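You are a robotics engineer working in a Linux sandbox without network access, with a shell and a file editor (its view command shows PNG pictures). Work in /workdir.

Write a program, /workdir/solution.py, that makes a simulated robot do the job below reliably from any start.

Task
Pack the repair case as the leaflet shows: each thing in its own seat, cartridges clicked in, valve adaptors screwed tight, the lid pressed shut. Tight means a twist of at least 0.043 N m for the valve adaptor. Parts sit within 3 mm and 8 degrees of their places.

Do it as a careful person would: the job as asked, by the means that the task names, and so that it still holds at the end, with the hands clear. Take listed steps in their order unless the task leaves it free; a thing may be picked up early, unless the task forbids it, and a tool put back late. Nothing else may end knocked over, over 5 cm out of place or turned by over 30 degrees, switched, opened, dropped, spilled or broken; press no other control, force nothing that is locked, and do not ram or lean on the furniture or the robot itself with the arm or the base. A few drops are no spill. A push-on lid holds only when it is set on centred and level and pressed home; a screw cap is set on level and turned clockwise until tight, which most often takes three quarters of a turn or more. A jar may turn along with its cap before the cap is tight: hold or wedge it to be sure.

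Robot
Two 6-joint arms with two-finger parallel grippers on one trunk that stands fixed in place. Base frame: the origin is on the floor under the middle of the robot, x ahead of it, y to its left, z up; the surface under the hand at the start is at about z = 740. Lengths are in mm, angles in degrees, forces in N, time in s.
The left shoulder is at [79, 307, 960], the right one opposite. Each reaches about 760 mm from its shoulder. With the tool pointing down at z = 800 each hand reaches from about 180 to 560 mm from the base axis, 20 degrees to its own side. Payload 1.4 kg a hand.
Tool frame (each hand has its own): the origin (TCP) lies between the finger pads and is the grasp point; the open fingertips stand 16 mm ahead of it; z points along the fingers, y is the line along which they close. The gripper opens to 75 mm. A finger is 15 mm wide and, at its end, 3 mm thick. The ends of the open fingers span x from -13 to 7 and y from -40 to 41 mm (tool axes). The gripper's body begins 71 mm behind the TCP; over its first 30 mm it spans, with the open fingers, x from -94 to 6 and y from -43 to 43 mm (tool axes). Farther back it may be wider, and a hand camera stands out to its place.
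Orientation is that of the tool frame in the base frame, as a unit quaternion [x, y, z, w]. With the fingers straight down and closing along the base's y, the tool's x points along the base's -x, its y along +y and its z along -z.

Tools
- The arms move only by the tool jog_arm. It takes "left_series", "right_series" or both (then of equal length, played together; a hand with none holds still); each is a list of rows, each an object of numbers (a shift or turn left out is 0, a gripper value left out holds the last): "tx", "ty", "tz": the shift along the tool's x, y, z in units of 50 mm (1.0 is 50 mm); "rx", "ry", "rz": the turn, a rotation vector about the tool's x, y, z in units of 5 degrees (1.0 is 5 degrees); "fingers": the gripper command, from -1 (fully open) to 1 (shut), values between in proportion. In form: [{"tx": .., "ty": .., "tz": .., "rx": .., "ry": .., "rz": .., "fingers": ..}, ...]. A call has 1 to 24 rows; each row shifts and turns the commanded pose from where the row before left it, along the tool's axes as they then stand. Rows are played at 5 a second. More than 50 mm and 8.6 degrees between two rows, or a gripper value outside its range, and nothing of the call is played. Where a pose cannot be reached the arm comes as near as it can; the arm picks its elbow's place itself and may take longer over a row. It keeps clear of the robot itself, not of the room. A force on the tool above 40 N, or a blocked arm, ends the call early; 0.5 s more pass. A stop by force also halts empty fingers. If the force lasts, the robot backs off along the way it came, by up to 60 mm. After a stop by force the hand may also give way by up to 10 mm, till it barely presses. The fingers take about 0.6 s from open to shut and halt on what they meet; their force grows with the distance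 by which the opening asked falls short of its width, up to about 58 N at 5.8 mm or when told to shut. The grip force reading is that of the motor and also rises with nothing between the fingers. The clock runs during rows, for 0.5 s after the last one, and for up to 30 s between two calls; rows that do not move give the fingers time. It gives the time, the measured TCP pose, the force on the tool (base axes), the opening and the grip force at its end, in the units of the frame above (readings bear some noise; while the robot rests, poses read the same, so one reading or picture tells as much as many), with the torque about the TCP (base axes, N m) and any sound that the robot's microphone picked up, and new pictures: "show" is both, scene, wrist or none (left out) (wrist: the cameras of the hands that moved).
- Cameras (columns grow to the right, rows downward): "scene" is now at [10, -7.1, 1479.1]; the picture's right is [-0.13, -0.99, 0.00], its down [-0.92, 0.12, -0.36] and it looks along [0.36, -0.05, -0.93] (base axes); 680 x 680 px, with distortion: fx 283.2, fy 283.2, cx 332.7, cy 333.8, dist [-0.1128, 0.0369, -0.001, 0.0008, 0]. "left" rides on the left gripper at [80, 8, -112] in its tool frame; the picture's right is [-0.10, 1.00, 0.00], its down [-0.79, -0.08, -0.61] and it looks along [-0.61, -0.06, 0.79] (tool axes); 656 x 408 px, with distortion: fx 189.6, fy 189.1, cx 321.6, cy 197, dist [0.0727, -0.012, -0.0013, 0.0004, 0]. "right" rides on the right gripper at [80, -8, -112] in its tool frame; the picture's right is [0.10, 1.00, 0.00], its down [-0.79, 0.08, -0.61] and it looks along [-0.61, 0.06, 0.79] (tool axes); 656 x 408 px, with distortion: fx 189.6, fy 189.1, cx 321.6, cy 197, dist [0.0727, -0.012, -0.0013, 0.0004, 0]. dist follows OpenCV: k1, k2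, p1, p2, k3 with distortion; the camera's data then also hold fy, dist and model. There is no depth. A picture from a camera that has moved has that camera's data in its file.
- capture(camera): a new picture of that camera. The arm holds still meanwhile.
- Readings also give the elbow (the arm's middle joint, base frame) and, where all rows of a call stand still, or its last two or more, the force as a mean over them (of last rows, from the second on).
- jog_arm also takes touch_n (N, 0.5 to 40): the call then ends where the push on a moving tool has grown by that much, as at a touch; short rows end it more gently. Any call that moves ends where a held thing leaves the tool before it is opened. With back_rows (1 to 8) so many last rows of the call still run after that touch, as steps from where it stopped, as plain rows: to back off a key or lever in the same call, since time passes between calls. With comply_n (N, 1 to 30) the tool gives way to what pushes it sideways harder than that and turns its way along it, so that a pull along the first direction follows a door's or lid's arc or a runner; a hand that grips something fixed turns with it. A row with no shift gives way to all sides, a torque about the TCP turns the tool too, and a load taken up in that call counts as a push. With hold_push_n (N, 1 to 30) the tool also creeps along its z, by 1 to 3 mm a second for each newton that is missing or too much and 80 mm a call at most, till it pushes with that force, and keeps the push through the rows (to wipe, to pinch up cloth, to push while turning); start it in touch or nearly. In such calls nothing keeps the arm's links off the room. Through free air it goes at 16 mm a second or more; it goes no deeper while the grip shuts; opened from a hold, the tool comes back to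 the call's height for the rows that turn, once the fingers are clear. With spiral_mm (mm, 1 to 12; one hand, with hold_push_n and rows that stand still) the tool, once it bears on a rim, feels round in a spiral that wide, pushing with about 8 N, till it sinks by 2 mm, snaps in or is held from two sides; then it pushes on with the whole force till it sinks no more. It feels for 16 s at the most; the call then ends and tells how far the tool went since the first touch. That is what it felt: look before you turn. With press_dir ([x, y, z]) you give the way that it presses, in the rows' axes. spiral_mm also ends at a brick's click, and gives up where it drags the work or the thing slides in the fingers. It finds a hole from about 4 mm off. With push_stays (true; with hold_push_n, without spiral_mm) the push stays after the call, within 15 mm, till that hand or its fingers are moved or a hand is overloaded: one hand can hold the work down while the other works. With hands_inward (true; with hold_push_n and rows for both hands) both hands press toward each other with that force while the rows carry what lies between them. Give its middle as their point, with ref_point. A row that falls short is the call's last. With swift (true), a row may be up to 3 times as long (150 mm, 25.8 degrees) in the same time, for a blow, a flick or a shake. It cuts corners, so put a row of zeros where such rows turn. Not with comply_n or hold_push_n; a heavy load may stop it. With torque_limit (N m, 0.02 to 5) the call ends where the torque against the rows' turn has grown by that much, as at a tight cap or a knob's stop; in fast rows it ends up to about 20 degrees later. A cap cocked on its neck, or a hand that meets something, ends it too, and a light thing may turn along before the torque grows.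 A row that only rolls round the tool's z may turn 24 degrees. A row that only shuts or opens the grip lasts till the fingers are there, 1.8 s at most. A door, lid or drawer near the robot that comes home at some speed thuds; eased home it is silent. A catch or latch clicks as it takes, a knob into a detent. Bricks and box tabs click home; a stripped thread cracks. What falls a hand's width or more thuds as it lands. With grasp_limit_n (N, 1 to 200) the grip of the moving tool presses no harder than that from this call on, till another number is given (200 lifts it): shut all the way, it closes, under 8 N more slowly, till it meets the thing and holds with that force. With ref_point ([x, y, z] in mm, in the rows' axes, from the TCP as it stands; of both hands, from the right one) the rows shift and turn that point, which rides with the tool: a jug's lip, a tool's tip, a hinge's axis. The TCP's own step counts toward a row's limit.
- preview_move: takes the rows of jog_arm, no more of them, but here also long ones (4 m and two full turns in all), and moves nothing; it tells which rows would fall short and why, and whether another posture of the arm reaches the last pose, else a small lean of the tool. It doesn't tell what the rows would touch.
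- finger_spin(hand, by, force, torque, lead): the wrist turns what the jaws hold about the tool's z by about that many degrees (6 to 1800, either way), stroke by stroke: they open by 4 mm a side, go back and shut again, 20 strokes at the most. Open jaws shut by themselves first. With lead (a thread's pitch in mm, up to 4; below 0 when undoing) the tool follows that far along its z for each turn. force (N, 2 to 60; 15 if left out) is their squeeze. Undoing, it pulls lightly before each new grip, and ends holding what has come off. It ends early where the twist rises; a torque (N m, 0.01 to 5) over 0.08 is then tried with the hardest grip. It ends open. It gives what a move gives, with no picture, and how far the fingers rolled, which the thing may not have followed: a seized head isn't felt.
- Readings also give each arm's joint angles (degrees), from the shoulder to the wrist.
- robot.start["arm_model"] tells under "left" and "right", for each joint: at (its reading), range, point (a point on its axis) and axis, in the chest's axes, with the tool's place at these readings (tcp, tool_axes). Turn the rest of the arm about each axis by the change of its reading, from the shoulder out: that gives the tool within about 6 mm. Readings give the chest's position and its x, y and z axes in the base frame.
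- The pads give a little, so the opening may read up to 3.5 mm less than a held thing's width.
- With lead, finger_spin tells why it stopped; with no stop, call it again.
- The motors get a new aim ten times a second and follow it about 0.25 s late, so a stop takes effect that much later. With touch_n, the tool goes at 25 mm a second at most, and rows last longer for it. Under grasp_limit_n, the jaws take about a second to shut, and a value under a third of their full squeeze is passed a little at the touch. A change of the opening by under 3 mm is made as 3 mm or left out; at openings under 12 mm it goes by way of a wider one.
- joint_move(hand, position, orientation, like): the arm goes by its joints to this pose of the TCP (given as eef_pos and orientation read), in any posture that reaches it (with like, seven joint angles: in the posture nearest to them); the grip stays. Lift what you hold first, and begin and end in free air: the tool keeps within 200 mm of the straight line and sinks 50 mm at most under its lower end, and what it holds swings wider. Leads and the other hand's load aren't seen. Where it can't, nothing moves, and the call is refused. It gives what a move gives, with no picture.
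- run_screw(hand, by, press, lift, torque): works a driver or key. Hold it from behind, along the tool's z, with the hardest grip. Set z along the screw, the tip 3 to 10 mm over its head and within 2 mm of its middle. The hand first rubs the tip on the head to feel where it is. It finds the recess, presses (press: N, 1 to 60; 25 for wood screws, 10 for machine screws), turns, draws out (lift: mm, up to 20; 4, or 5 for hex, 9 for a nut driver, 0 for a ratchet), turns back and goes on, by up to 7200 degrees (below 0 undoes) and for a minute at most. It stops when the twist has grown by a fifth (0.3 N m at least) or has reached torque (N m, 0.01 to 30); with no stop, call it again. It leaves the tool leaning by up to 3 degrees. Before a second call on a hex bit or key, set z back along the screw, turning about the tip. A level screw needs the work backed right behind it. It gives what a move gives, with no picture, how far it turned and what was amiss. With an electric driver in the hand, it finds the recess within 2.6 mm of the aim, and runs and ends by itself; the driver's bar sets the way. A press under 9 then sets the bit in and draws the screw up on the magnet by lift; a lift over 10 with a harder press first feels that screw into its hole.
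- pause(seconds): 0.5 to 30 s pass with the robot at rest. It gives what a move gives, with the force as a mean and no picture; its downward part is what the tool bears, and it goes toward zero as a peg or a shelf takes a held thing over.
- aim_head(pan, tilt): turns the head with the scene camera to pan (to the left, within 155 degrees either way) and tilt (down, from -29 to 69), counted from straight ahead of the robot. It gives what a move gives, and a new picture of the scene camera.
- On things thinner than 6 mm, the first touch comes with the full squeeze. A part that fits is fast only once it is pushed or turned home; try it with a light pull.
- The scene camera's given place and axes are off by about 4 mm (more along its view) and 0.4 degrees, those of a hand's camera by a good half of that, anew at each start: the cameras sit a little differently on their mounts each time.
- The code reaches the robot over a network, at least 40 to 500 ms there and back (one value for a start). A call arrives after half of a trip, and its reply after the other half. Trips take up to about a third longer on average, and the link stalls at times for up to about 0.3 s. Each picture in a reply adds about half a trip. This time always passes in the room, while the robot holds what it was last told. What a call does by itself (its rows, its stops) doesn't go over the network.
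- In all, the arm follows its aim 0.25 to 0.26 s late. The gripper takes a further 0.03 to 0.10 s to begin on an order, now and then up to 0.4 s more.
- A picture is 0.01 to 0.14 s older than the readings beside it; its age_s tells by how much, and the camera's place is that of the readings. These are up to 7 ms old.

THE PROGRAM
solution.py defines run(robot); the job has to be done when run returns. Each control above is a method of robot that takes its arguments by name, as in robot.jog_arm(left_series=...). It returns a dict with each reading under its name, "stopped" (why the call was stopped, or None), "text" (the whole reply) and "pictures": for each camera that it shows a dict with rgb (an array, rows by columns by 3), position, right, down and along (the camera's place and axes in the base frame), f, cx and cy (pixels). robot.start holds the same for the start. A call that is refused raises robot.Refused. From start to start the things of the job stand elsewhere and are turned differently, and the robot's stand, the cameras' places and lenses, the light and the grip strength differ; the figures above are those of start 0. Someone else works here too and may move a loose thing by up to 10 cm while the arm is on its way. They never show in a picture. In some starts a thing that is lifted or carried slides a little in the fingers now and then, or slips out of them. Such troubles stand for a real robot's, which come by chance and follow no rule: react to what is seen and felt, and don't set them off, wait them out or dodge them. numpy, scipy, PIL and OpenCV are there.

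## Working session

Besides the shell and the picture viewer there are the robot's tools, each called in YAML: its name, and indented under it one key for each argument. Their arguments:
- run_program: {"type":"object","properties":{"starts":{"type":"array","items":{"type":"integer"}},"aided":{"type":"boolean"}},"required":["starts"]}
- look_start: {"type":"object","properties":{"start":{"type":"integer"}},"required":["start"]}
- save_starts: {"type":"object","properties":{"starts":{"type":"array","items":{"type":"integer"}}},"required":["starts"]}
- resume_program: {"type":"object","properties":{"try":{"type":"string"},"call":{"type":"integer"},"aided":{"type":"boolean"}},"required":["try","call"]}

Start 0 reads:
time_s: 0.0
left_eef_pos: [298.9, 399.5, 953.5]
left_orientation: [-0.007, 1.0, 0.003, -0.01]
left_ft_force: [0.5, 0.0, 1.1]
left_moment: [0.04, -0.01, 0.02]
left_width: 75.0
left_grip_force: 0.0
left_joint angles: [-19.1, 7.3, 0.0, 103.1, 70.5, 90.7, -18.3]
left_elbow: [109.8, 317.0, 1222.1]
right_eef_pos: [316.3, -235.9, 989.9]
right_orientation: [-0.004, 1.0, 0.007, 0.001]
right_ft_force: [0.0, -0.1, -0.5]
right_moment: [0.01, 0.01, 0.01]
right_width: 75.0
right_grip_force: 0.0
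right_joint angles: [11.7, 7.3, 0.0, 94.5, 77.8, 89.2, 11.3]
right_elbow: [113.1, -288.9, 1222.1]
chest position: [0.0, -0.0, 960.0]
chest axes: [[1.0, 0.0, 0.0], [0.0, 1.0, 0.0], [0.0, 0.0, 1.0]]
head pan, tilt: [-7.3, 68.8]
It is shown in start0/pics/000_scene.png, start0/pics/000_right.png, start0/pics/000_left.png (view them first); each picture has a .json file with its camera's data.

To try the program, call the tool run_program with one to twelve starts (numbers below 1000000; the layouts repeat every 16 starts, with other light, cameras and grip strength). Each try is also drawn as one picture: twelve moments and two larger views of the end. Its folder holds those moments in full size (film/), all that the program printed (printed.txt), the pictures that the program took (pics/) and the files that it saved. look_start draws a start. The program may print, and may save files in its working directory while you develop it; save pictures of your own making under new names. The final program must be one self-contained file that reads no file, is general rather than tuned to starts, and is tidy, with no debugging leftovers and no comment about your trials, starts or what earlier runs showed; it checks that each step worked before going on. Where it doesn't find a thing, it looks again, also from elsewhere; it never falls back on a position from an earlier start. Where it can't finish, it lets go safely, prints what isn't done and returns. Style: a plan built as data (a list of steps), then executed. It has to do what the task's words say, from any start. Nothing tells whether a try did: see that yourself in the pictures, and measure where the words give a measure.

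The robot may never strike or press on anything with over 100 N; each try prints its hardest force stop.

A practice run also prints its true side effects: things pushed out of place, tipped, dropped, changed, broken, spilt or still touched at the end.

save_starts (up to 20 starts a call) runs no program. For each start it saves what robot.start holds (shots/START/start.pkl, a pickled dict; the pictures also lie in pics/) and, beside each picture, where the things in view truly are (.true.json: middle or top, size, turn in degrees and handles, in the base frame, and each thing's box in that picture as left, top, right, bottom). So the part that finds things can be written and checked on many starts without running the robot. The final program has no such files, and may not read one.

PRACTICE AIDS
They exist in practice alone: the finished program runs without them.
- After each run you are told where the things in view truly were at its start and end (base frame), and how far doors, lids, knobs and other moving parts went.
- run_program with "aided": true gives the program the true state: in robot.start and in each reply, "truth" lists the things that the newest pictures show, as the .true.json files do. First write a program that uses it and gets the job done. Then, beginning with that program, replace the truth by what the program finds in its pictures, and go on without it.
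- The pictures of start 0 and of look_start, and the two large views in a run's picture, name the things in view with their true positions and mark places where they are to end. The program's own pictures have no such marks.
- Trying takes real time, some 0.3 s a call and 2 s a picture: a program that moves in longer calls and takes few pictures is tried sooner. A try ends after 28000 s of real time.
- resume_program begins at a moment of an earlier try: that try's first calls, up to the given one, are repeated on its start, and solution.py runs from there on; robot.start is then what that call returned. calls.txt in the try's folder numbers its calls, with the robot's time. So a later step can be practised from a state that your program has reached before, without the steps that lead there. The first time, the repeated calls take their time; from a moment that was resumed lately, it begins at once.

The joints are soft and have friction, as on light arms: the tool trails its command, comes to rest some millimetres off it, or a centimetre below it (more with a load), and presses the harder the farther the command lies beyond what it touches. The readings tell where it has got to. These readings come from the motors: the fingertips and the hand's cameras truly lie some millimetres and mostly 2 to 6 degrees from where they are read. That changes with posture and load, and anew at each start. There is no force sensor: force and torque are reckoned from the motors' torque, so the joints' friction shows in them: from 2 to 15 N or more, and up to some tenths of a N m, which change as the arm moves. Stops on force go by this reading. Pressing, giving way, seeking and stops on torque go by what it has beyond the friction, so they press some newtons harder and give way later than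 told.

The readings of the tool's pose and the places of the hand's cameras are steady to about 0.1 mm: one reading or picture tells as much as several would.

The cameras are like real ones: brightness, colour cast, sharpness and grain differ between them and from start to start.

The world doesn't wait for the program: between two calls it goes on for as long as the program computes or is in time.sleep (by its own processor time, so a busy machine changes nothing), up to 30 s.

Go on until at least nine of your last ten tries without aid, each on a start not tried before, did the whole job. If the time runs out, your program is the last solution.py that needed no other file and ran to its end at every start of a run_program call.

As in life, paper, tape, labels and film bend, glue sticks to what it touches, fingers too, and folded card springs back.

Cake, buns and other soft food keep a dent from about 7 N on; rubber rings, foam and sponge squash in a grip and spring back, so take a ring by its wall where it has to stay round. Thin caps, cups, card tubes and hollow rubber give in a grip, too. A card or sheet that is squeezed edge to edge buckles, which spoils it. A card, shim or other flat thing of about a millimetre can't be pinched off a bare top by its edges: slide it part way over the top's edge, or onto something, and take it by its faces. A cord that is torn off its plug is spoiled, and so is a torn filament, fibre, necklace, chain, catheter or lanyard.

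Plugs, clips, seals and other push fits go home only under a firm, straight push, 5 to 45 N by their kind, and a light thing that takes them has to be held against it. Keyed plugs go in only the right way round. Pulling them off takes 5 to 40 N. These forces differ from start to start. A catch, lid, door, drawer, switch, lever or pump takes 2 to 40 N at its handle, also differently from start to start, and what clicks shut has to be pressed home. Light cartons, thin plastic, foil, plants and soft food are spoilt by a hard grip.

```bash
cd /workdir; ls -laR . | head -50; nproc; free -g; python3 -c "import numpy, scipy, cv2, PIL; print(numpy.__version__, scipy.__version__, cv2.__version__, PIL.__version__)"; for f in start0/pics/*.json; do echo $f; cat $f; echo; done
```

```text
.:
total 16
drwxr-xr-x  4 agent agent 4096 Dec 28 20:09 .
drwxr-xr-x 22 root  root  4096 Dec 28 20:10 ..
drwxr-xr-x  2 agent agent 4096 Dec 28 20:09 pics
drwxr-xr-x  3 agent agent 4096 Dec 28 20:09 start0

./pics:
total 8
drwxr-xr-x 2 agent agent 4096 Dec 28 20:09 .
drwxr-xr-x 4 agent agent 4096 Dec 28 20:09 ..

./start0:
total 12
drwxr-xr-x 3 agent agent 4096 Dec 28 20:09 .
drwxr-xr-x 4 agent agent 4096 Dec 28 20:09 ..
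drwxr-xr-x 2 agent agent 4096 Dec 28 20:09 pics

./start0/pics:
total 1400
drwxr-xr-x 2 agent agent   4096 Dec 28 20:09 .
drwxr-xr-x 3 agent agent   4096 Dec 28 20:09 ..
-rw-r--r-- 1 agent agent    274 Jan  1  1970 000_left.json
-rw-r--r-- 1 agent agent 359077 Jan  1  1970 000_left.png
-rw-r--r-- 1 agent agent    275 Jan  1  1970 000_right.json
-rw-r--r-- 1 agent agent 357745 Jan  1  1970 000_right.png
-rw-r--r-- 1 agent agent    271 Jan  1  1970 000_scene.json
-rw-r--r-- 1 agent agent 691961 Jan  1  1970 000_scene.png
2
               total        used        free      shared  buff/cache   available
Mem:               3           0           3           0           0           3
Swap:              0           0           0
2.3.5 1.16.1 4.12.0 12.3.0
start0/pics/000_left.json
{"position": [220.7, 406.0, 1068.1], "right": [0.0845, 0.9964, 0.004], "down": [0.7991, -0.0701, 0.5972], "along": [0.5953, -0.0473, -0.8021], "f": 189.6, "cx": 321.6, "cy": 197.0, "fy": 189.1, "dist": [0.0727, -0.012, -0.0013, 0.0004, 0], "model": "radial", "age_s": 0.089}
start0/pics/000_right.json
{"position": [236.3, -247.2, 1101.2], "right": [-0.1028, 0.9947, 0.0132], "down": [0.7848, 0.0729, 0.6155], "along": [0.6112, 0.0736, -0.7881], "f": 189.6, "cx": 321.6, "cy": 197.0, "fy": 189.1, "dist": [0.0727, -0.012, -0.0013, 0.0004, 0], "model": "radial", "age_s": 0.097}
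start0/pics/000_scene.json
{"position": [10.0, -7.1, 1479.1], "right": [-0.1265, -0.992, 0.0], "down": [-0.9246, 0.1179, -0.3624], "along": [0.3594, -0.0458, -0.932], "f": 283.2, "cx": 332.7, "cy": 333.8, "fy": 283.2, "dist": [-0.1128, 0.0369, -0.001, 0.0008, 0], "model": "radial", "age_s": 0.096}
```

View /workdir/start0/pics/000_scene.png

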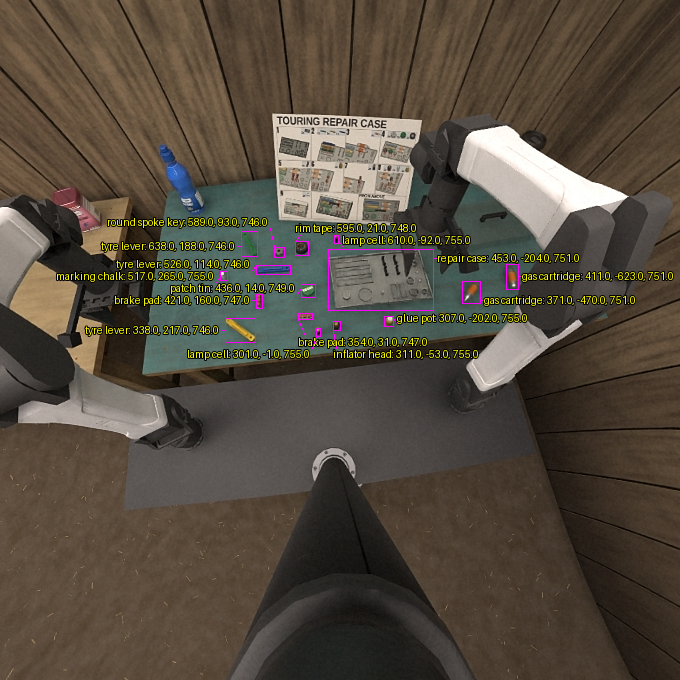

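View /workdir/start0/pics/000_right.png

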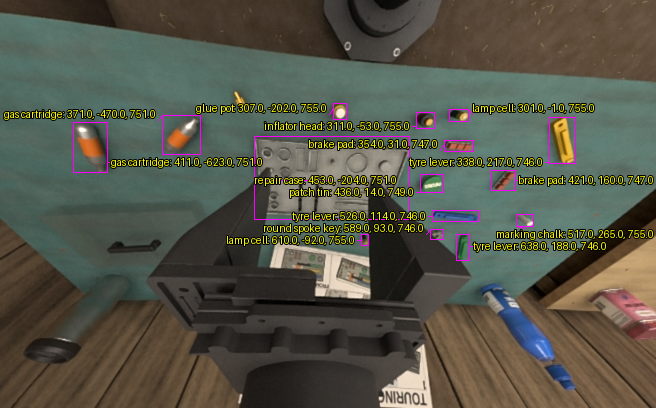

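View /workdir/start0/pics/000_left.png

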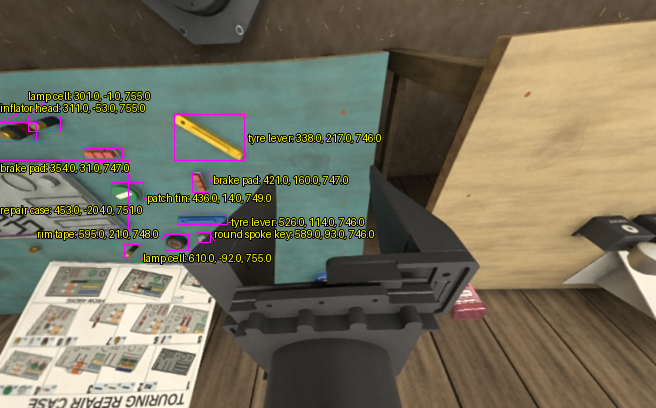

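save_starts:
  starts: [0,1,2,3,4,5,6,7,8,9,10,11,12,13,14,15]

```text
shots/0: start.pkl, pics/000_scene.true.json, pics/000_right.true.json, pics/000_left.true.json
shots/1: start.pkl, pics/000_scene.true.json, pics/000_right.true.json, pics/000_left.true.json
shots/2: start.pkl, pics/000_scene.true.json, pics/000_right.true.json, pics/000_left.true.json
shots/3: start.pkl, pics/000_scene.true.json, pics/000_right.true.json, pics/000_left.true.json
shots/4: start.pkl, pics/000_scene.true.json, pics/000_right.true.json, pics/000_left.true.json
shots/5: start.pkl, pics/000_scene.true.json, pics/000_right.true.json, pics/000_left.true.json
shots/6: start.pkl, pics/000_scene.true.json, pics/000_right.true.json, pics/000_left.true.json
shots/7: start.pkl, pics/000_scene.true.json, pics/000_right.true.json, pics/000_left.true.json
shots/8: start.pkl, pics/000_scene.true.json, pics/000_right.true.json, pics/000_left.true.json
shots/9: start.pkl, pics/000_scene.true.json, pics/000_right.true.json, pics/000_left.true.json
shots/10: start.pkl, pics/000_scene.true.json, pics/000_right.true.json, pics/000_left.true.json
shots/11: start.pkl, pics/000_scene.true.json, pics/000_right.true.json, pics/000_left.true.json
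shots/12: start.pkl, pics/000_scene.true.json, pics/000_right.true.json, pics/000_left.true.json
shots/13: start.pkl, pics/000_scene.true.json, pics/000_right.true.json, pics/000_left.true.json
shots/14: start.pkl, pics/000_scene.true.json, pics/000_right.true.json, pics/000_left.true.json
shots/15: start.pkl, pics/000_scene.true.json, pics/000_right.true.json, pics/000_left.true.json
```

```bash
cd /workdir; ls -R shots/0; cat shots/0/pics/000_scene.true.json; echo; python3 -c "
import pickle
d=pickle.load(open('shots/0/start.pkl','rb'))
for k,v in d.items():
    if k=='pictures':
        for c,p in v.items(): print(c,{a:(b if a!='rgb' else b.shape) for a,b in p.items()})
    else: print(k,':',v)
"
```

```text
shots/0:
pics
start.pkl

shots/0/pics:
000_left.json
000_left.png
000_left.true.json
000_right.json
000_right.png
000_right.true.json
000_scene.json
000_scene.png
000_scene.true.json
{"time_s": 0.0, "things": [{"name": "repair case", "centre": [453.0, -204.0, 751.0], "size": [288.0, 174.0, 22.0], "yaw": -90.0, "tilt": 0, "foot_top_z": [740.0, 762.0], "box": [328, 249, 433, 310]}, {"name": "tyre lever", "centre": [526.0, 114.0, 746.0], "size": [104.0, 16.0, 13.0], "yaw": 87.0, "tilt": 0, "foot_top_z": [740.0, 753.0], "box": [256, 265, 290, 274]}, {"name": "tyre lever", "centre": [338.0, 217.0, 746.0], "size": [104.0, 16.0, 13.0], "yaw": 47.0, "tilt": 0, "foot_top_z": [740.0, 753.0], "box": [225, 318, 255, 342]}, {"name": "tyre lever", "centre": [638.0, 188.0, 746.0], "size": [104.0, 16.0, 13.0], "yaw": -160.0, "tilt": 0, "foot_top_z": [740.0, 753.0], "box": [241, 231, 257, 256]}, {"name": "rim tape", "centre": [595.0, 21.0, 748.0], "size": [42.0, 42.0, 16.0], "yaw": -33.0, "tilt": 0, "foot_top_z": [740.0, 756.0], "box": [295, 241, 308, 255]}, {"name": "patch tin",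 "centre": [436.0, 14.0, 749.0], "size": [39.0, 39.0, 17.0], "yaw": -72.0, "tilt": 0, "foot_top_z": [740.0, 757.0], "box": [301, 284, 315, 297]}, {"name": "round spoke key", "centre": [589.0, 93.0, 746.0], "size": [30.0, 30.0, 12.0], "yaw": 84.0, "tilt": 0, "foot_top_z": [740.0, 752.0], "box": [274, 247, 284, 257]}, {"name": "brake pad", "centre": [421.0, 160.0, 747.0], "size": [11.0, 42.0, 15.0], "yaw": -96.0, "tilt": 0, "foot_top_z": [740.0, 755.0], "box": [256, 294, 262, 308]}, {"name": "brake pad", "centre": [354.0, 31.0, 747.0], "size": [11.0, 42.0, 15.0], "yaw": 178.0, "tilt": 0, "foot_top_z": [740.0, 755.0], "box": [298, 313, 312, 319]}, {"name": "glue pot", "centre": [307.0, -202.0, 755.0], "size": [20.0, 20.0, 31.0], "yaw": -69.0, "tilt": 0, "foot_top_z": [740.0, 771.0], "box": [384, 316, 393, 326]}, {"name": "marking chalk", "centre": [517.0, 265.0, 755.0], "size": [12.0, 12.0, 30.0], "yaw": -29.0, "tilt": 0, "foot_top_z": [740.0, 770.0], "box": [220, 271, 227, 280]}, {"name": "inflator head", "centre": [311.0, -53.0, 755.0], "size": [21.0, 21.0, 30.0], "yaw": 30.0, "tilt": 0, "foot_top_z": [740.0, 770.0], "box": [333, 321, 340, 330]}, {"name": "lamp cell", "centre": [610.0, -92.0, 755.0], "size": [12.0, 12.0, 30.0], "yaw": -157.0, "tilt": 0, "foot_top_z": [740.0, 770.0], "box": [334, 235, 338, 243]}, {"name": "lamp cell", "centre": [301.0, -1.0, 755.0], "size": [12.0, 12.0, 30.0], "yaw": -160.0, "tilt": 0, "foot_top_z": [740.0, 770.0], "box": [316, 328, 320, 336]}, {"name": "gas cartridge", "centre": [371.0, -470.0, 751.0], "size": [88.0, 22.0, 22.0], "yaw": 134.0, "tilt": 0, "foot_top_z": [740.0, 762.0], "box": [462, 281, 480, 303]}, {"name": "gas cartridge", "centre": [411.0, -623.0, 751.0], "size": [88.0, 22.0, 22.0], "yaw": -11.0, "tilt": 0, "foot_top_z":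 [740.0, 762.0], "box": [506, 264, 518, 289]}]}
stopped : None
text : time_s: 0.0
left_eef_pos: [298.9, 399.5, 953.5]
left_orientation: [-0.007, 1.0, 0.003, -0.01]
left_ft_force: [0.5, 0.0, 1.1]
left_moment: [0.04, -0.01, 0.02]
left_width: 75.0
left_grip_force: 0.0
left_joint angles: [-19.1, 7.3, 0.0, 103.1, 70.5, 90.7, -18.3]
left_elbow: [109.8, 317.0, 1222.1]
right_eef_pos: [316.3, -235.9, 989.9]
right_orientation: [-0.004, 1.0, 0.007, 0.001]
right_ft_force: [0.0, -0.1, -0.5]
right_moment: [0.01, 0.01, 0.01]
right_width: 75.0
right_grip_force: 0.0
right_joint angles: [11.7, 7.3, 0.0, 94.5, 77.8, 89.2, 11.3]
right_elbow: [113.1, -288.9, 1222.1]
chest position: [0.0, -0.0, 960.0]
chest axes: [[1.0, 0.0, 0.0], [0.0, 1.0, 0.0], [0.0, 0.0, 1.0]]
head pan, tilt: [-7.3, 68.8]
time_s : 0.0
left_eef_pos : [298.9, 399.5, 953.5]
left_orientation : [-0.007, 1.0, 0.003, -0.01]
left_ft_force : [0.5, 0.0, 1.1]
left_moment : [0.04, -0.01, 0.02]
left_width : 75.0
left_grip_force : 0.0
left_joint angles : [-19.1, 7.3, 0.0, 103.1, 70.5, 90.7, -18.3]
left_elbow : [109.8, 317.0, 1222.1]
right_eef_pos : [316.3, -235.9, 989.9]
right_orientation : [-0.004, 1.0, 0.007, 0.001]
right_ft_force : [0.0, -0.1, -0.5]
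right_moment : [0.01, 0.01, 0.01]
right_width : 75.0
right_grip_force : 0.0
right_joint angles : [11.7, 7.3, 0.0, 94.5, 77.8, 89.2, 11.3]
right_elbow : [113.1, -288.9, 1222.1]
chest position : [0.0, -0.0, 960.0]
chest axes : [[1.0, 0.0, 0.0], [0.0, 1.0, 0.0], [0.0, 0.0, 1.0]]
head pan, tilt : [-7.3, 68.8]
scene {'position': array([  10. ,   -7.1, 1479.1]), 'right': array([-0.1265, -0.992 ,  0.    ]), 'down': array([-0.9246,  0.1179, -0.3624]), 'along': array([ 0.3594, -0.0458, -0.932 ]), 'f': 283.2, 'cx': 332.7, 'cy': 333.8, 'fy': 283.2, 'dist': array([-0.1128,  0.0369, -0.001 ,  0.0008,  0.    ]), 'model': 'radial', 'age_s': 0.096, 'rgb': (680, 680, 3)}
right {'position': array([ 236.3, -247.2, 1101.2]), 'right': array([-0.1028,  0.9947,  0.0132]), 'down': array([0.7848, 0.0729, 0.6155]), 'along': array([ 0.6112,  0.0736, -0.7881]), 'f': 189.6, 'cx': 321.6, 'cy': 197.0, 'fy': 189.1, 'dist': array([ 0.0727, -0.012 , -0.0013,  0.0004,  0.    ]), 'model': 'radial', 'age_s': 0.097, 'rgb': (408, 656, 3)}
left {'position': array([ 220.7,  406. , 1068.1]), 'right': array([0.0845, 0.9964, 0.004 ]), 'down': array([ 0.7991, -0.0701,  0.5972]), 'along': array([ 0.5953, -0.0473, -0.8021]), 'f': 189.6, 'cx': 321.6, 'cy': 197.0, 'fy': 189.1, 'dist': array([ 0.0727, -0.012 , -0.0013,  0.0004,  0.    ]), 'model': 'radial', 'age_s': 0.089, 'rgb': (408, 656, 3)}
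arm_model : {'left': {'at': [-19.13, 7.27, 0.0, 103.11, 70.53, 90.68, -18.29], 'range': [[-148.0, 173.0], [-88.0, 118.0], [0.0, 0.0], [2.0, 175.0], [-88.0, 88.0], [2.0, 178.0], [-118.0, 118.0]], 'point': [[60.0, 300.0, -40.9], [78.9, 306.5, 0.0], [78.9, 306.5, 0.0], [110.5, 317.5, 261.9], [347.2, 399.6, 232.8], [383.4, 412.2, 158.2], [345.4, 399.4, 123.5]], 'axis': [[0.0, 0.0, -1.0], [-0.3276, 0.9448, 0.0], [0.0, 0.0, 0.0], [-0.3276, 0.9448, 0.0], [-0.3276, 0.9448, 0.0], [0.9447, 0.3276, -0.0157], [0.0187, -0.006, 0.9998]], 'slides': [False, False, False, False, False, False, False], 'tcp': [299.0, 399.6, -6.6], 'tool_axes': [[-0.9997, -0.0145, 0.0186], [-0.0144, 0.9999, 0.0063], [-0.0187, 0.006, -0.9998]]}, 'right': {'at': [11.7, 7.32, 0.0, 94.55, 77.84, 89.24, 11.31], 'range': [[-148.0, 173.0], [-88.0, 118.0], [0.0, 0.0], [2.0, 175.0], [-88.0, 88.0], [2.0, 178.0], [-118.0, 118.0]], 'point': [[60.0, -300.0, -40.9], [79.6, -295.9, 0.0], [79.6, -295.9, 0.0], [112.5, -289.1, 261.8], [359.4, -238.0, 270.2], [398.5, -229.9, 196.4], [359.9, -237.4, 160.9]], 'axis': [[0.0, 0.0, 1.0], [-0.2027, 0.9792, 0.0], [0.0, 0.0, 0.0], [-0.2027, 0.9792, 0.0], [-0.2027, 0.9792, 0.0], [-0.9792, -0.2027, -0.0052], [0.0024, 0.014, -0.9999]], 'slides': [False, False, False, False, False, False, False], 'tcp': [316.2, -235.9, 29.8], 'tool_axes': [[-1.0, -0.0067, -0.0025], [-0.0067, 0.9999, 0.014], [0.0024, 0.014, -0.9999]]}}
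```

```bash
cd /workdir; python3 -c "
import json,glob
for s in range(16):
    T={}
    for c in ['scene','left','right']:
        for t in json.load(open(f'shots/{s}/pics/000_{c}.true.json'))['things']:
            T[(t['name'],tuple(t['centre']))]=t
    print('start',s)
    for k,t in sorted(T.items()):
        print('   ',t['name'],t['centre'],t['size'],t['yaw'],t['tilt'],t['foot_top_z'],{a:b for a,b in t.items() if a not in('name','centre','size','yaw','tilt','foot_top_z','box')})
" > truths.txt; head -120 truths.txt; grep -v start truths.txt | sed 's/\[[^]]*\]//' | awk -F'[][]' '{print $1,$2}' | sort | uniq -c
```

```text
start 0
    brake pad [354.0, 31.0, 747.0] [11.0, 42.0, 15.0] 178.0 0 [740.0, 755.0] {}
    brake pad [421.0, 160.0, 747.0] [11.0, 42.0, 15.0] -96.0 0 [740.0, 755.0] {}
    gas cartridge [371.0, -470.0, 751.0] [88.0, 22.0, 22.0] 134.0 0 [740.0, 762.0] {}
    gas cartridge [411.0, -623.0, 751.0] [88.0, 22.0, 22.0] -11.0 0 [740.0, 762.0] {}
    glue pot [307.0, -202.0, 755.0] [20.0, 20.0, 31.0] -69.0 0 [740.0, 771.0] {}
    inflator head [311.0, -53.0, 755.0] [21.0, 21.0, 30.0] 30.0 0 [740.0, 770.0] {}
    lamp cell [301.0, -1.0, 755.0] [12.0, 12.0, 30.0] -160.0 0 [740.0, 770.0] {}
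    lamp cell [610.0, -92.0, 755.0] [12.0, 12.0, 30.0] -157.0 0 [740.0, 770.0] {}
    marking chalk [517.0, 265.0, 755.0] [12.0, 12.0, 30.0] -29.0 0 [740.0, 770.0] {}
    patch tin [436.0, 14.0, 749.0] [39.0, 39.0, 17.0] -72.0 0 [740.0, 757.0] {}
    repair case [453.0, -204.0, 751.0] [288.0, 174.0, 22.0] -90.0 0 [740.0, 762.0] {}
    rim tape [595.0, 21.0, 748.0] [42.0, 42.0, 16.0] -33.0 0 [740.0, 756.0] {}
    round spoke key [589.0, 93.0, 746.0] [30.0, 30.0, 12.0] 84.0 0 [740.0, 752.0] {}
    tyre lever [338.0, 217.0, 746.0] [104.0, 16.0, 13.0] 47.0 0 [740.0, 753.0] {}
    tyre lever [526.0, 114.0, 746.0] [104.0, 16.0, 13.0] 87.0 0 [740.0, 753.0] {}
    tyre lever [638.0, 188.0, 746.0] [104.0, 16.0, 13.0] -160.0 0 [740.0, 753.0] {}
start 1
    brake pad [451.0, 57.0, 747.0] [11.0, 42.0, 15.0] -163.0 0 [740.0, 755.0] {}
    brake pad [663.0, -40.0, 747.0] [11.0, 42.0, 15.0] -83.0 0 [740.0, 755.0] {}
    gas cartridge [375.0, -574.0, 751.0] [88.0, 22.0, 22.0] 145.0 0 [740.0, 762.0] {}
    gas cartridge [391.0, -406.0, 751.0] [88.0, 22.0, 22.0] -74.0 0 [740.0, 762.0] {}
    glue pot [320.0, 168.0, 755.0] [20.0, 20.0, 31.0] 129.0 0 [740.0, 771.0] {}
    inflator head [349.0, -108.0, 755.0] [21.0, 21.0, 30.0] -49.0 0 [740.0, 770.0] {}
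    lamp cell [388.0, 79.0, 755.0] [12.0, 12.0, 30.0] -69.0 0 [740.0, 770.0] {}
    lamp cell [568.0, 195.0, 755.0] [12.0, 12.0, 30.0] 170.0 0 [740.0, 770.0] {}
    marking chalk [323.0, 342.0, 755.0] [12.0, 12.0, 30.0] -164.0 0 [740.0, 770.0] {}
    patch tin [375.0, 245.0, 749.0] [39.0, 39.0, 17.0] 156.0 0 [740.0, 757.0] {}
    repair case [485.0, -157.0, 751.0] [288.0, 174.0, 22.0] 97.0 0 [740.0, 762.0] {}
    rim tape [391.0, 139.0, 748.0] [42.0, 42.0, 16.0] 40.0 0 [740.0, 756.0] {}
    round spoke key [684.0, 113.0, 746.0] [30.0, 30.0, 12.0] 84.0 0 [740.0, 752.0] {}
    tyre lever [448.0, 282.0, 746.0] [104.0, 16.0, 13.0] -87.0 0 [740.0, 753.0] {}
    tyre lever [516.0, 113.0, 746.0] [104.0, 16.0, 13.0] 6.0 0 [740.0, 753.0] {}
    tyre lever [776.0, 146.0, 746.0] [104.0, 16.0, 13.0] 39.0 0 [740.0, 753.0] {}
start 2
    brake pad [368.0, 254.0, 747.0] [11.0, 42.0, 15.0] 7.0 0 [740.0, 755.0] {}
    brake pad [372.0, 344.0, 747.0] [11.0, 42.0, 15.0] 89.0 0 [740.0, 755.0] {}
    gas cartridge [397.0, -380.0, 751.0] [88.0, 22.0, 22.0] 32.0 0 [740.0, 762.0] {}
    gas cartridge [635.0, -174.0, 751.0] [88.0, 22.0, 22.0] -32.0 0 [740.0, 762.0] {}
    glue pot [709.0, 264.0, 755.0] [20.0, 20.0, 31.0] -32.0 0 [740.0, 771.0] {}
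    inflator head [542.0, 109.0, 755.0] [21.0, 21.0, 30.0] -119.0 0 [740.0, 770.0] {}
    lamp cell [432.0, 389.0, 755.0] [12.0, 12.0, 30.0] -122.0 0 [740.0, 770.0] {}
    marking chalk [321.0, 250.0, 755.0] [12.0, 12.0, 30.0] -70.0 0 [740.0, 770.0] {}
    patch tin [527.0, 216.0, 749.0] [39.0, 39.0, 17.0] 26.0 0 [740.0, 757.0] {}
    repair case [435.0, -79.0, 751.0] [288.0, 174.0, 22.0] -85.0 0 [740.0, 762.0] {}
    rim tape [453.0, 158.0, 748.0] [42.0, 42.0, 16.0] 125.0 0 [740.0, 756.0] {}
    round spoke key [595.0, 395.0, 746.0] [30.0, 30.0, 12.0] -148.0 0 [740.0, 752.0] {}
    tyre lever [437.0, 450.0, 746.0] [104.0, 16.0, 13.0] -23.0 0 [740.0, 753.0] {}
    tyre lever [617.0, 122.0, 746.0] [104.0, 16.0, 13.0] -41.0 0 [740.0, 753.0] {}
    tyre lever [784.0, 196.0, 746.0] [104.0, 16.0, 13.0] -132.0 0 [740.0, 753.0] {}
    valve adaptor [385.0, -305.0, 747.0] [15.0, 15.0, 20.0] -136.0 90 [740.0, 755.0] {}
start 3
    brake pad [243.0, 65.0, 747.0] [11.0, 42.0, 15.0] 120.0 0 [740.0, 755.0] {}
    brake pad [418.0, 284.0, 747.0] [11.0, 42.0, 15.0] 162.0 0 [740.0, 755.0] {}
    gas cartridge [240.0, -44.0, 751.0] [88.0, 22.0, 22.0] 96.0 0 [740.0, 762.0] {}
    gas cartridge [297.0, -250.0, 751.0] [88.0, 22.0, 22.0] -6.0 0 [740.0, 762.0] {}
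    glue pot [369.0, 277.0, 755.0] [20.0, 20.0, 31.0] 38.0 0 [740.0, 771.0] {}
    inflator head [509.0, 183.0, 755.0] [21.0, 21.0, 30.0] -95.0 0 [740.0, 770.0] {}
    lamp cell [261.0, 291.0, 755.0] [12.0, 12.0, 30.0] -142.0 0 [740.0, 770.0] {}
    lamp cell [443.0, 203.0, 755.0] [12.0, 12.0, 30.0] -159.0 0 [740.0, 770.0] {}
    marking chalk [235.0, -152.0, 755.0] [12.0, 12.0, 30.0] -101.0 0 [740.0, 770.0] {}
    patch tin [207.0, 135.0, 749.0] [39.0, 39.0, 17.0] 160.0 0 [740.0, 757.0] {}
    repair case [434.0, -34.0, 751.0] [288.0, 174.0, 22.0] 82.0 0 [740.0, 762.0] {}
    rim tape [363.0, 204.0, 748.0] [42.0, 42.0, 16.0] -76.0 0 [740.0, 756.0] {}
    round spoke key [504.0, 259.0, 746.0] [30.0, 30.0, 12.0] 92.0 0 [740.0, 752.0] {}
    tyre lever [241.0, 217.0, 746.0] [104.0, 16.0, 13.0] -5.0 0 [740.0, 753.0] {}
    tyre lever [581.0, 370.0, 746.0] [104.0, 16.0, 13.0] -103.0 0 [740.0, 753.0] {}
    tyre lever [636.0, 213.0, 746.0] [104.0, 16.0, 13.0] 126.0 0 [740.0, 753.0] {}
start 4
    brake pad [515.0, 186.0, 747.0] [11.0, 42.0, 15.0] -70.0 0 [740.0, 755.0] {}
    brake pad [591.0, 151.0, 747.0] [11.0, 42.0, 15.0] 106.0 0 [740.0, 755.0] {}
    gas cartridge [405.0, -314.0, 751.0] [88.0, 22.0, 22.0] -121.0 0 [740.0, 762.0] {}
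    gas cartridge [407.0, -222.0, 751.0] [88.0, 22.0, 22.0] 160.0 0 [740.0, 762.0] {}
    glue pot [788.0, 327.0, 755.0] [20.0, 20.0, 31.0] -103.0 0 [740.0, 771.0] {}
    inflator head [432.0, 66.0, 755.0] [21.0, 21.0, 30.0] -20.0 0 [740.0, 770.0] {}
    lamp cell [414.0, 203.0, 755.0] [12.0, 12.0, 30.0] 145.0 0 [740.0, 770.0] {}
    lamp cell [512.0, 368.0, 755.0] [12.0, 12.0, 30.0] -161.0 0 [740.0, 770.0] {}
    marking chalk [508.0, 240.0, 755.0] [12.0, 12.0, 30.0] -90.0 0 [740.0, 770.0] {}
    patch tin [441.0, 134.0, 749.0] [39.0, 39.0, 17.0] 90.0 0 [740.0, 757.0] {}
    repair case [612.0, -37.0, 751.0] [288.0, 174.0, 22.0] 96.0 0 [740.0, 762.0] {}
    rim tape [657.0, 384.0, 748.0] [42.0, 42.0, 16.0] -151.0 0 [740.0, 756.0] {}
    round spoke key [472.0, -5.0, 746.0] [30.0, 30.0, 12.0] -22.0 0 [740.0, 752.0] {}
    tyre lever [421.0, 313.0, 746.0] [104.0, 16.0, 13.0] 77.0 0 [740.0, 753.0] {}
    tyre lever [538.0, 456.0, 746.0] [104.0, 16.0, 13.0] -164.0 0 [740.0, 753.0] {}
    tyre lever [582.0, 312.0, 746.0] [104.0, 16.0, 13.0] -77.0 0 [740.0, 753.0] {}
start 5
    brake pad [478.0, 379.0, 747.0] [11.0, 42.0, 15.0] 45.0 0 [740.0, 755.0] {}
    brake pad [737.0, 235.0, 747.0] [11.0, 42.0, 15.0] -1.0 0 [740.0, 755.0] {}
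    gas cartridge [390.0, -538.0, 751.0] [88.0, 22.0, 22.0] 72.0 0 [740.0, 762.0] {}
    gas cartridge [507.0, -290.0, 751.0] [88.0, 22.0, 22.0] 178.0 0 [740.0, 762.0] {}
    glue pot [356.0, -95.0, 755.0] [20.0, 20.0, 31.0] -115.0 0 [740.0, 771.0] {}
    inflator head [513.0, 111.0, 755.0] [21.0, 21.0, 30.0] 108.0 0 [740.0, 770.0] {}
    lamp cell [422.0, 257.0, 755.0] [12.0, 12.0, 30.0] 159.0 0 [740.0, 770.0] {}
    marking chalk [327.0, 96.0, 755.0] [12.0, 12.0, 30.0] -172.0 0 [740.0, 770.0] {}
    patch tin [377.0, 312.0, 749.0] [39.0, 39.0, 17.0] -61.0 0 [740.0, 757.0] {}
    repair case [490.0, -100.0, 751.0] [288.0, 174.0, 22.0] -90.0 0 [740.0, 762.0] {}
    rim tape [543.0, 223.0, 748.0] [42.0, 42.0, 16.0] 16.0 0 [740.0, 756.0] {}
    round spoke key [583.0, 120.0, 746.0] [30.0, 30.0, 12.0] -132.0 0 [740.0, 752.0] {}
    tyre lever [375.0, 189.0, 746.0] [104.0, 16.0, 13.0] -134.0 0 [740.0, 753.0] {}
    tyre lever [590.0, 406.0, 746.0] [104.0, 16.0, 13.0] -98.0 0 [740.0, 753.0] {}
    tyre lever [648.0, 231.0, 746.0] [104.0, 16.0, 13.0] -42.0 0 [740.0, 753.0] {}
    valve adaptor [353.0, -199.0, 747.0] [15.0, 15.0, 20.0] -31.0 90 [740.0, 755.0] {}
start 6
    brake pad [318.0, 499.0, 747.0] [11.0, 42.0, 15.0] -172.0 0 [740.0, 755.0] {}
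    brake pad [587.0, 273.0, 747.0] [11.0, 42.0, 15.0] 35.0 0 [740.0, 755.0] {}
    gas cartridge [339.0, -330.0, 751.0] [88.0, 22.0, 22.0] 15.0 0 [740.0, 762.0] {}
    gas cartridge [425.0, -126.0, 751.0] [88.0, 22.0, 22.0] -172.0 0 [740.0, 762.0] {}
    glue pot [500.0, 163.0, 755.0] [20.0, 20.0, 31.0] 3.0 0 [740.0, 771.0] {}
    inflator head [497.0, 498.0, 755.0] [21.0, 21.0, 30.0] 126.0 0 [740.0, 770.0] {}
    lamp cell [629.0, 74.0, 755.0] [12.0, 12.0, 30.0] -161.0 0 [740.0, 770.0] {}
    lamp cell [630.0, 445.0, 755.0] [12.0, 12.0, 30.0] -111.0 0 [740.0, 770.0] {}
    marking chalk [408.0, 260.0, 755.0] [12.0, 12.0, 30.0] 90.0 0 [740.0, 770.0] {}
    patch tin [444.0, 206.0, 749.0] [39.0, 39.0, 17.0] 56.0 0 [740.0, 757.0] {}
    repair case [431.0, 4.0, 751.0] [288.0, 174.0, 22.0] -1.0 0 [740.0, 762.0] {}
    rim tape [388.0, 382.0, 748.0] [42.0, 42.0, 16.0] -62.0 0 [740.0, 756.0] {}
    round spoke key [306.0, 168.0, 746.0] [30.0, 30.0, 12.0] 158.0 0 [740.0, 752.0] {}
    tyre lever [254.0, 373.0, 746.0] [104.0, 16.0, 13.0] 83.0 0 [740.0, 753.0] {}
    tyre lever [484.0, 332.0, 746.0] [104.0, 16.0, 13.0] 29.0 0 [740.0, 753.0] {}
    tyre lever [607.0, 386.0, 746.0] [104.0, 16.0, 13.0] -10.0 0 [740.0, 753.0] {}
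start 7
     32     brake pad   11.0, 42.0, 15.0
     32     gas cartridge   88.0, 22.0, 22.0
     16     glue pot   20.0, 20.0, 31.0
     16     inflator head   21.0, 21.0, 30.0
     30     lamp cell   12.0, 12.0, 30.0
     16     marking chalk   12.0, 12.0, 30.0
     16     patch tin   39.0, 39.0, 17.0
     16     repair case   288.0, 174.0, 22.0
     16     rim tape   42.0, 42.0, 16.0
     16     round spoke key   30.0, 30.0, 12.0
     48     tyre lever   104.0, 16.0, 13.0
      2     valve adaptor   15.0, 15.0, 20.0
```

```bash
cd /workdir; mkdir -p v; python3 -c "
from PIL import Image
for g in range(4):
    M=Image.new('RGB',(1600,1200))
    for i in range(4):
        s=g*4+i
        im=Image.open(f'shots/{s}/pics/000_scene.png').crop((120,80,560,410)).resize((800,600),Image.LANCZOS)
        M.paste(im,((i%2)*800,(i//2)*600))
    M.save(f'v/ov{g}.png')
"
```

```text
(no output)
```

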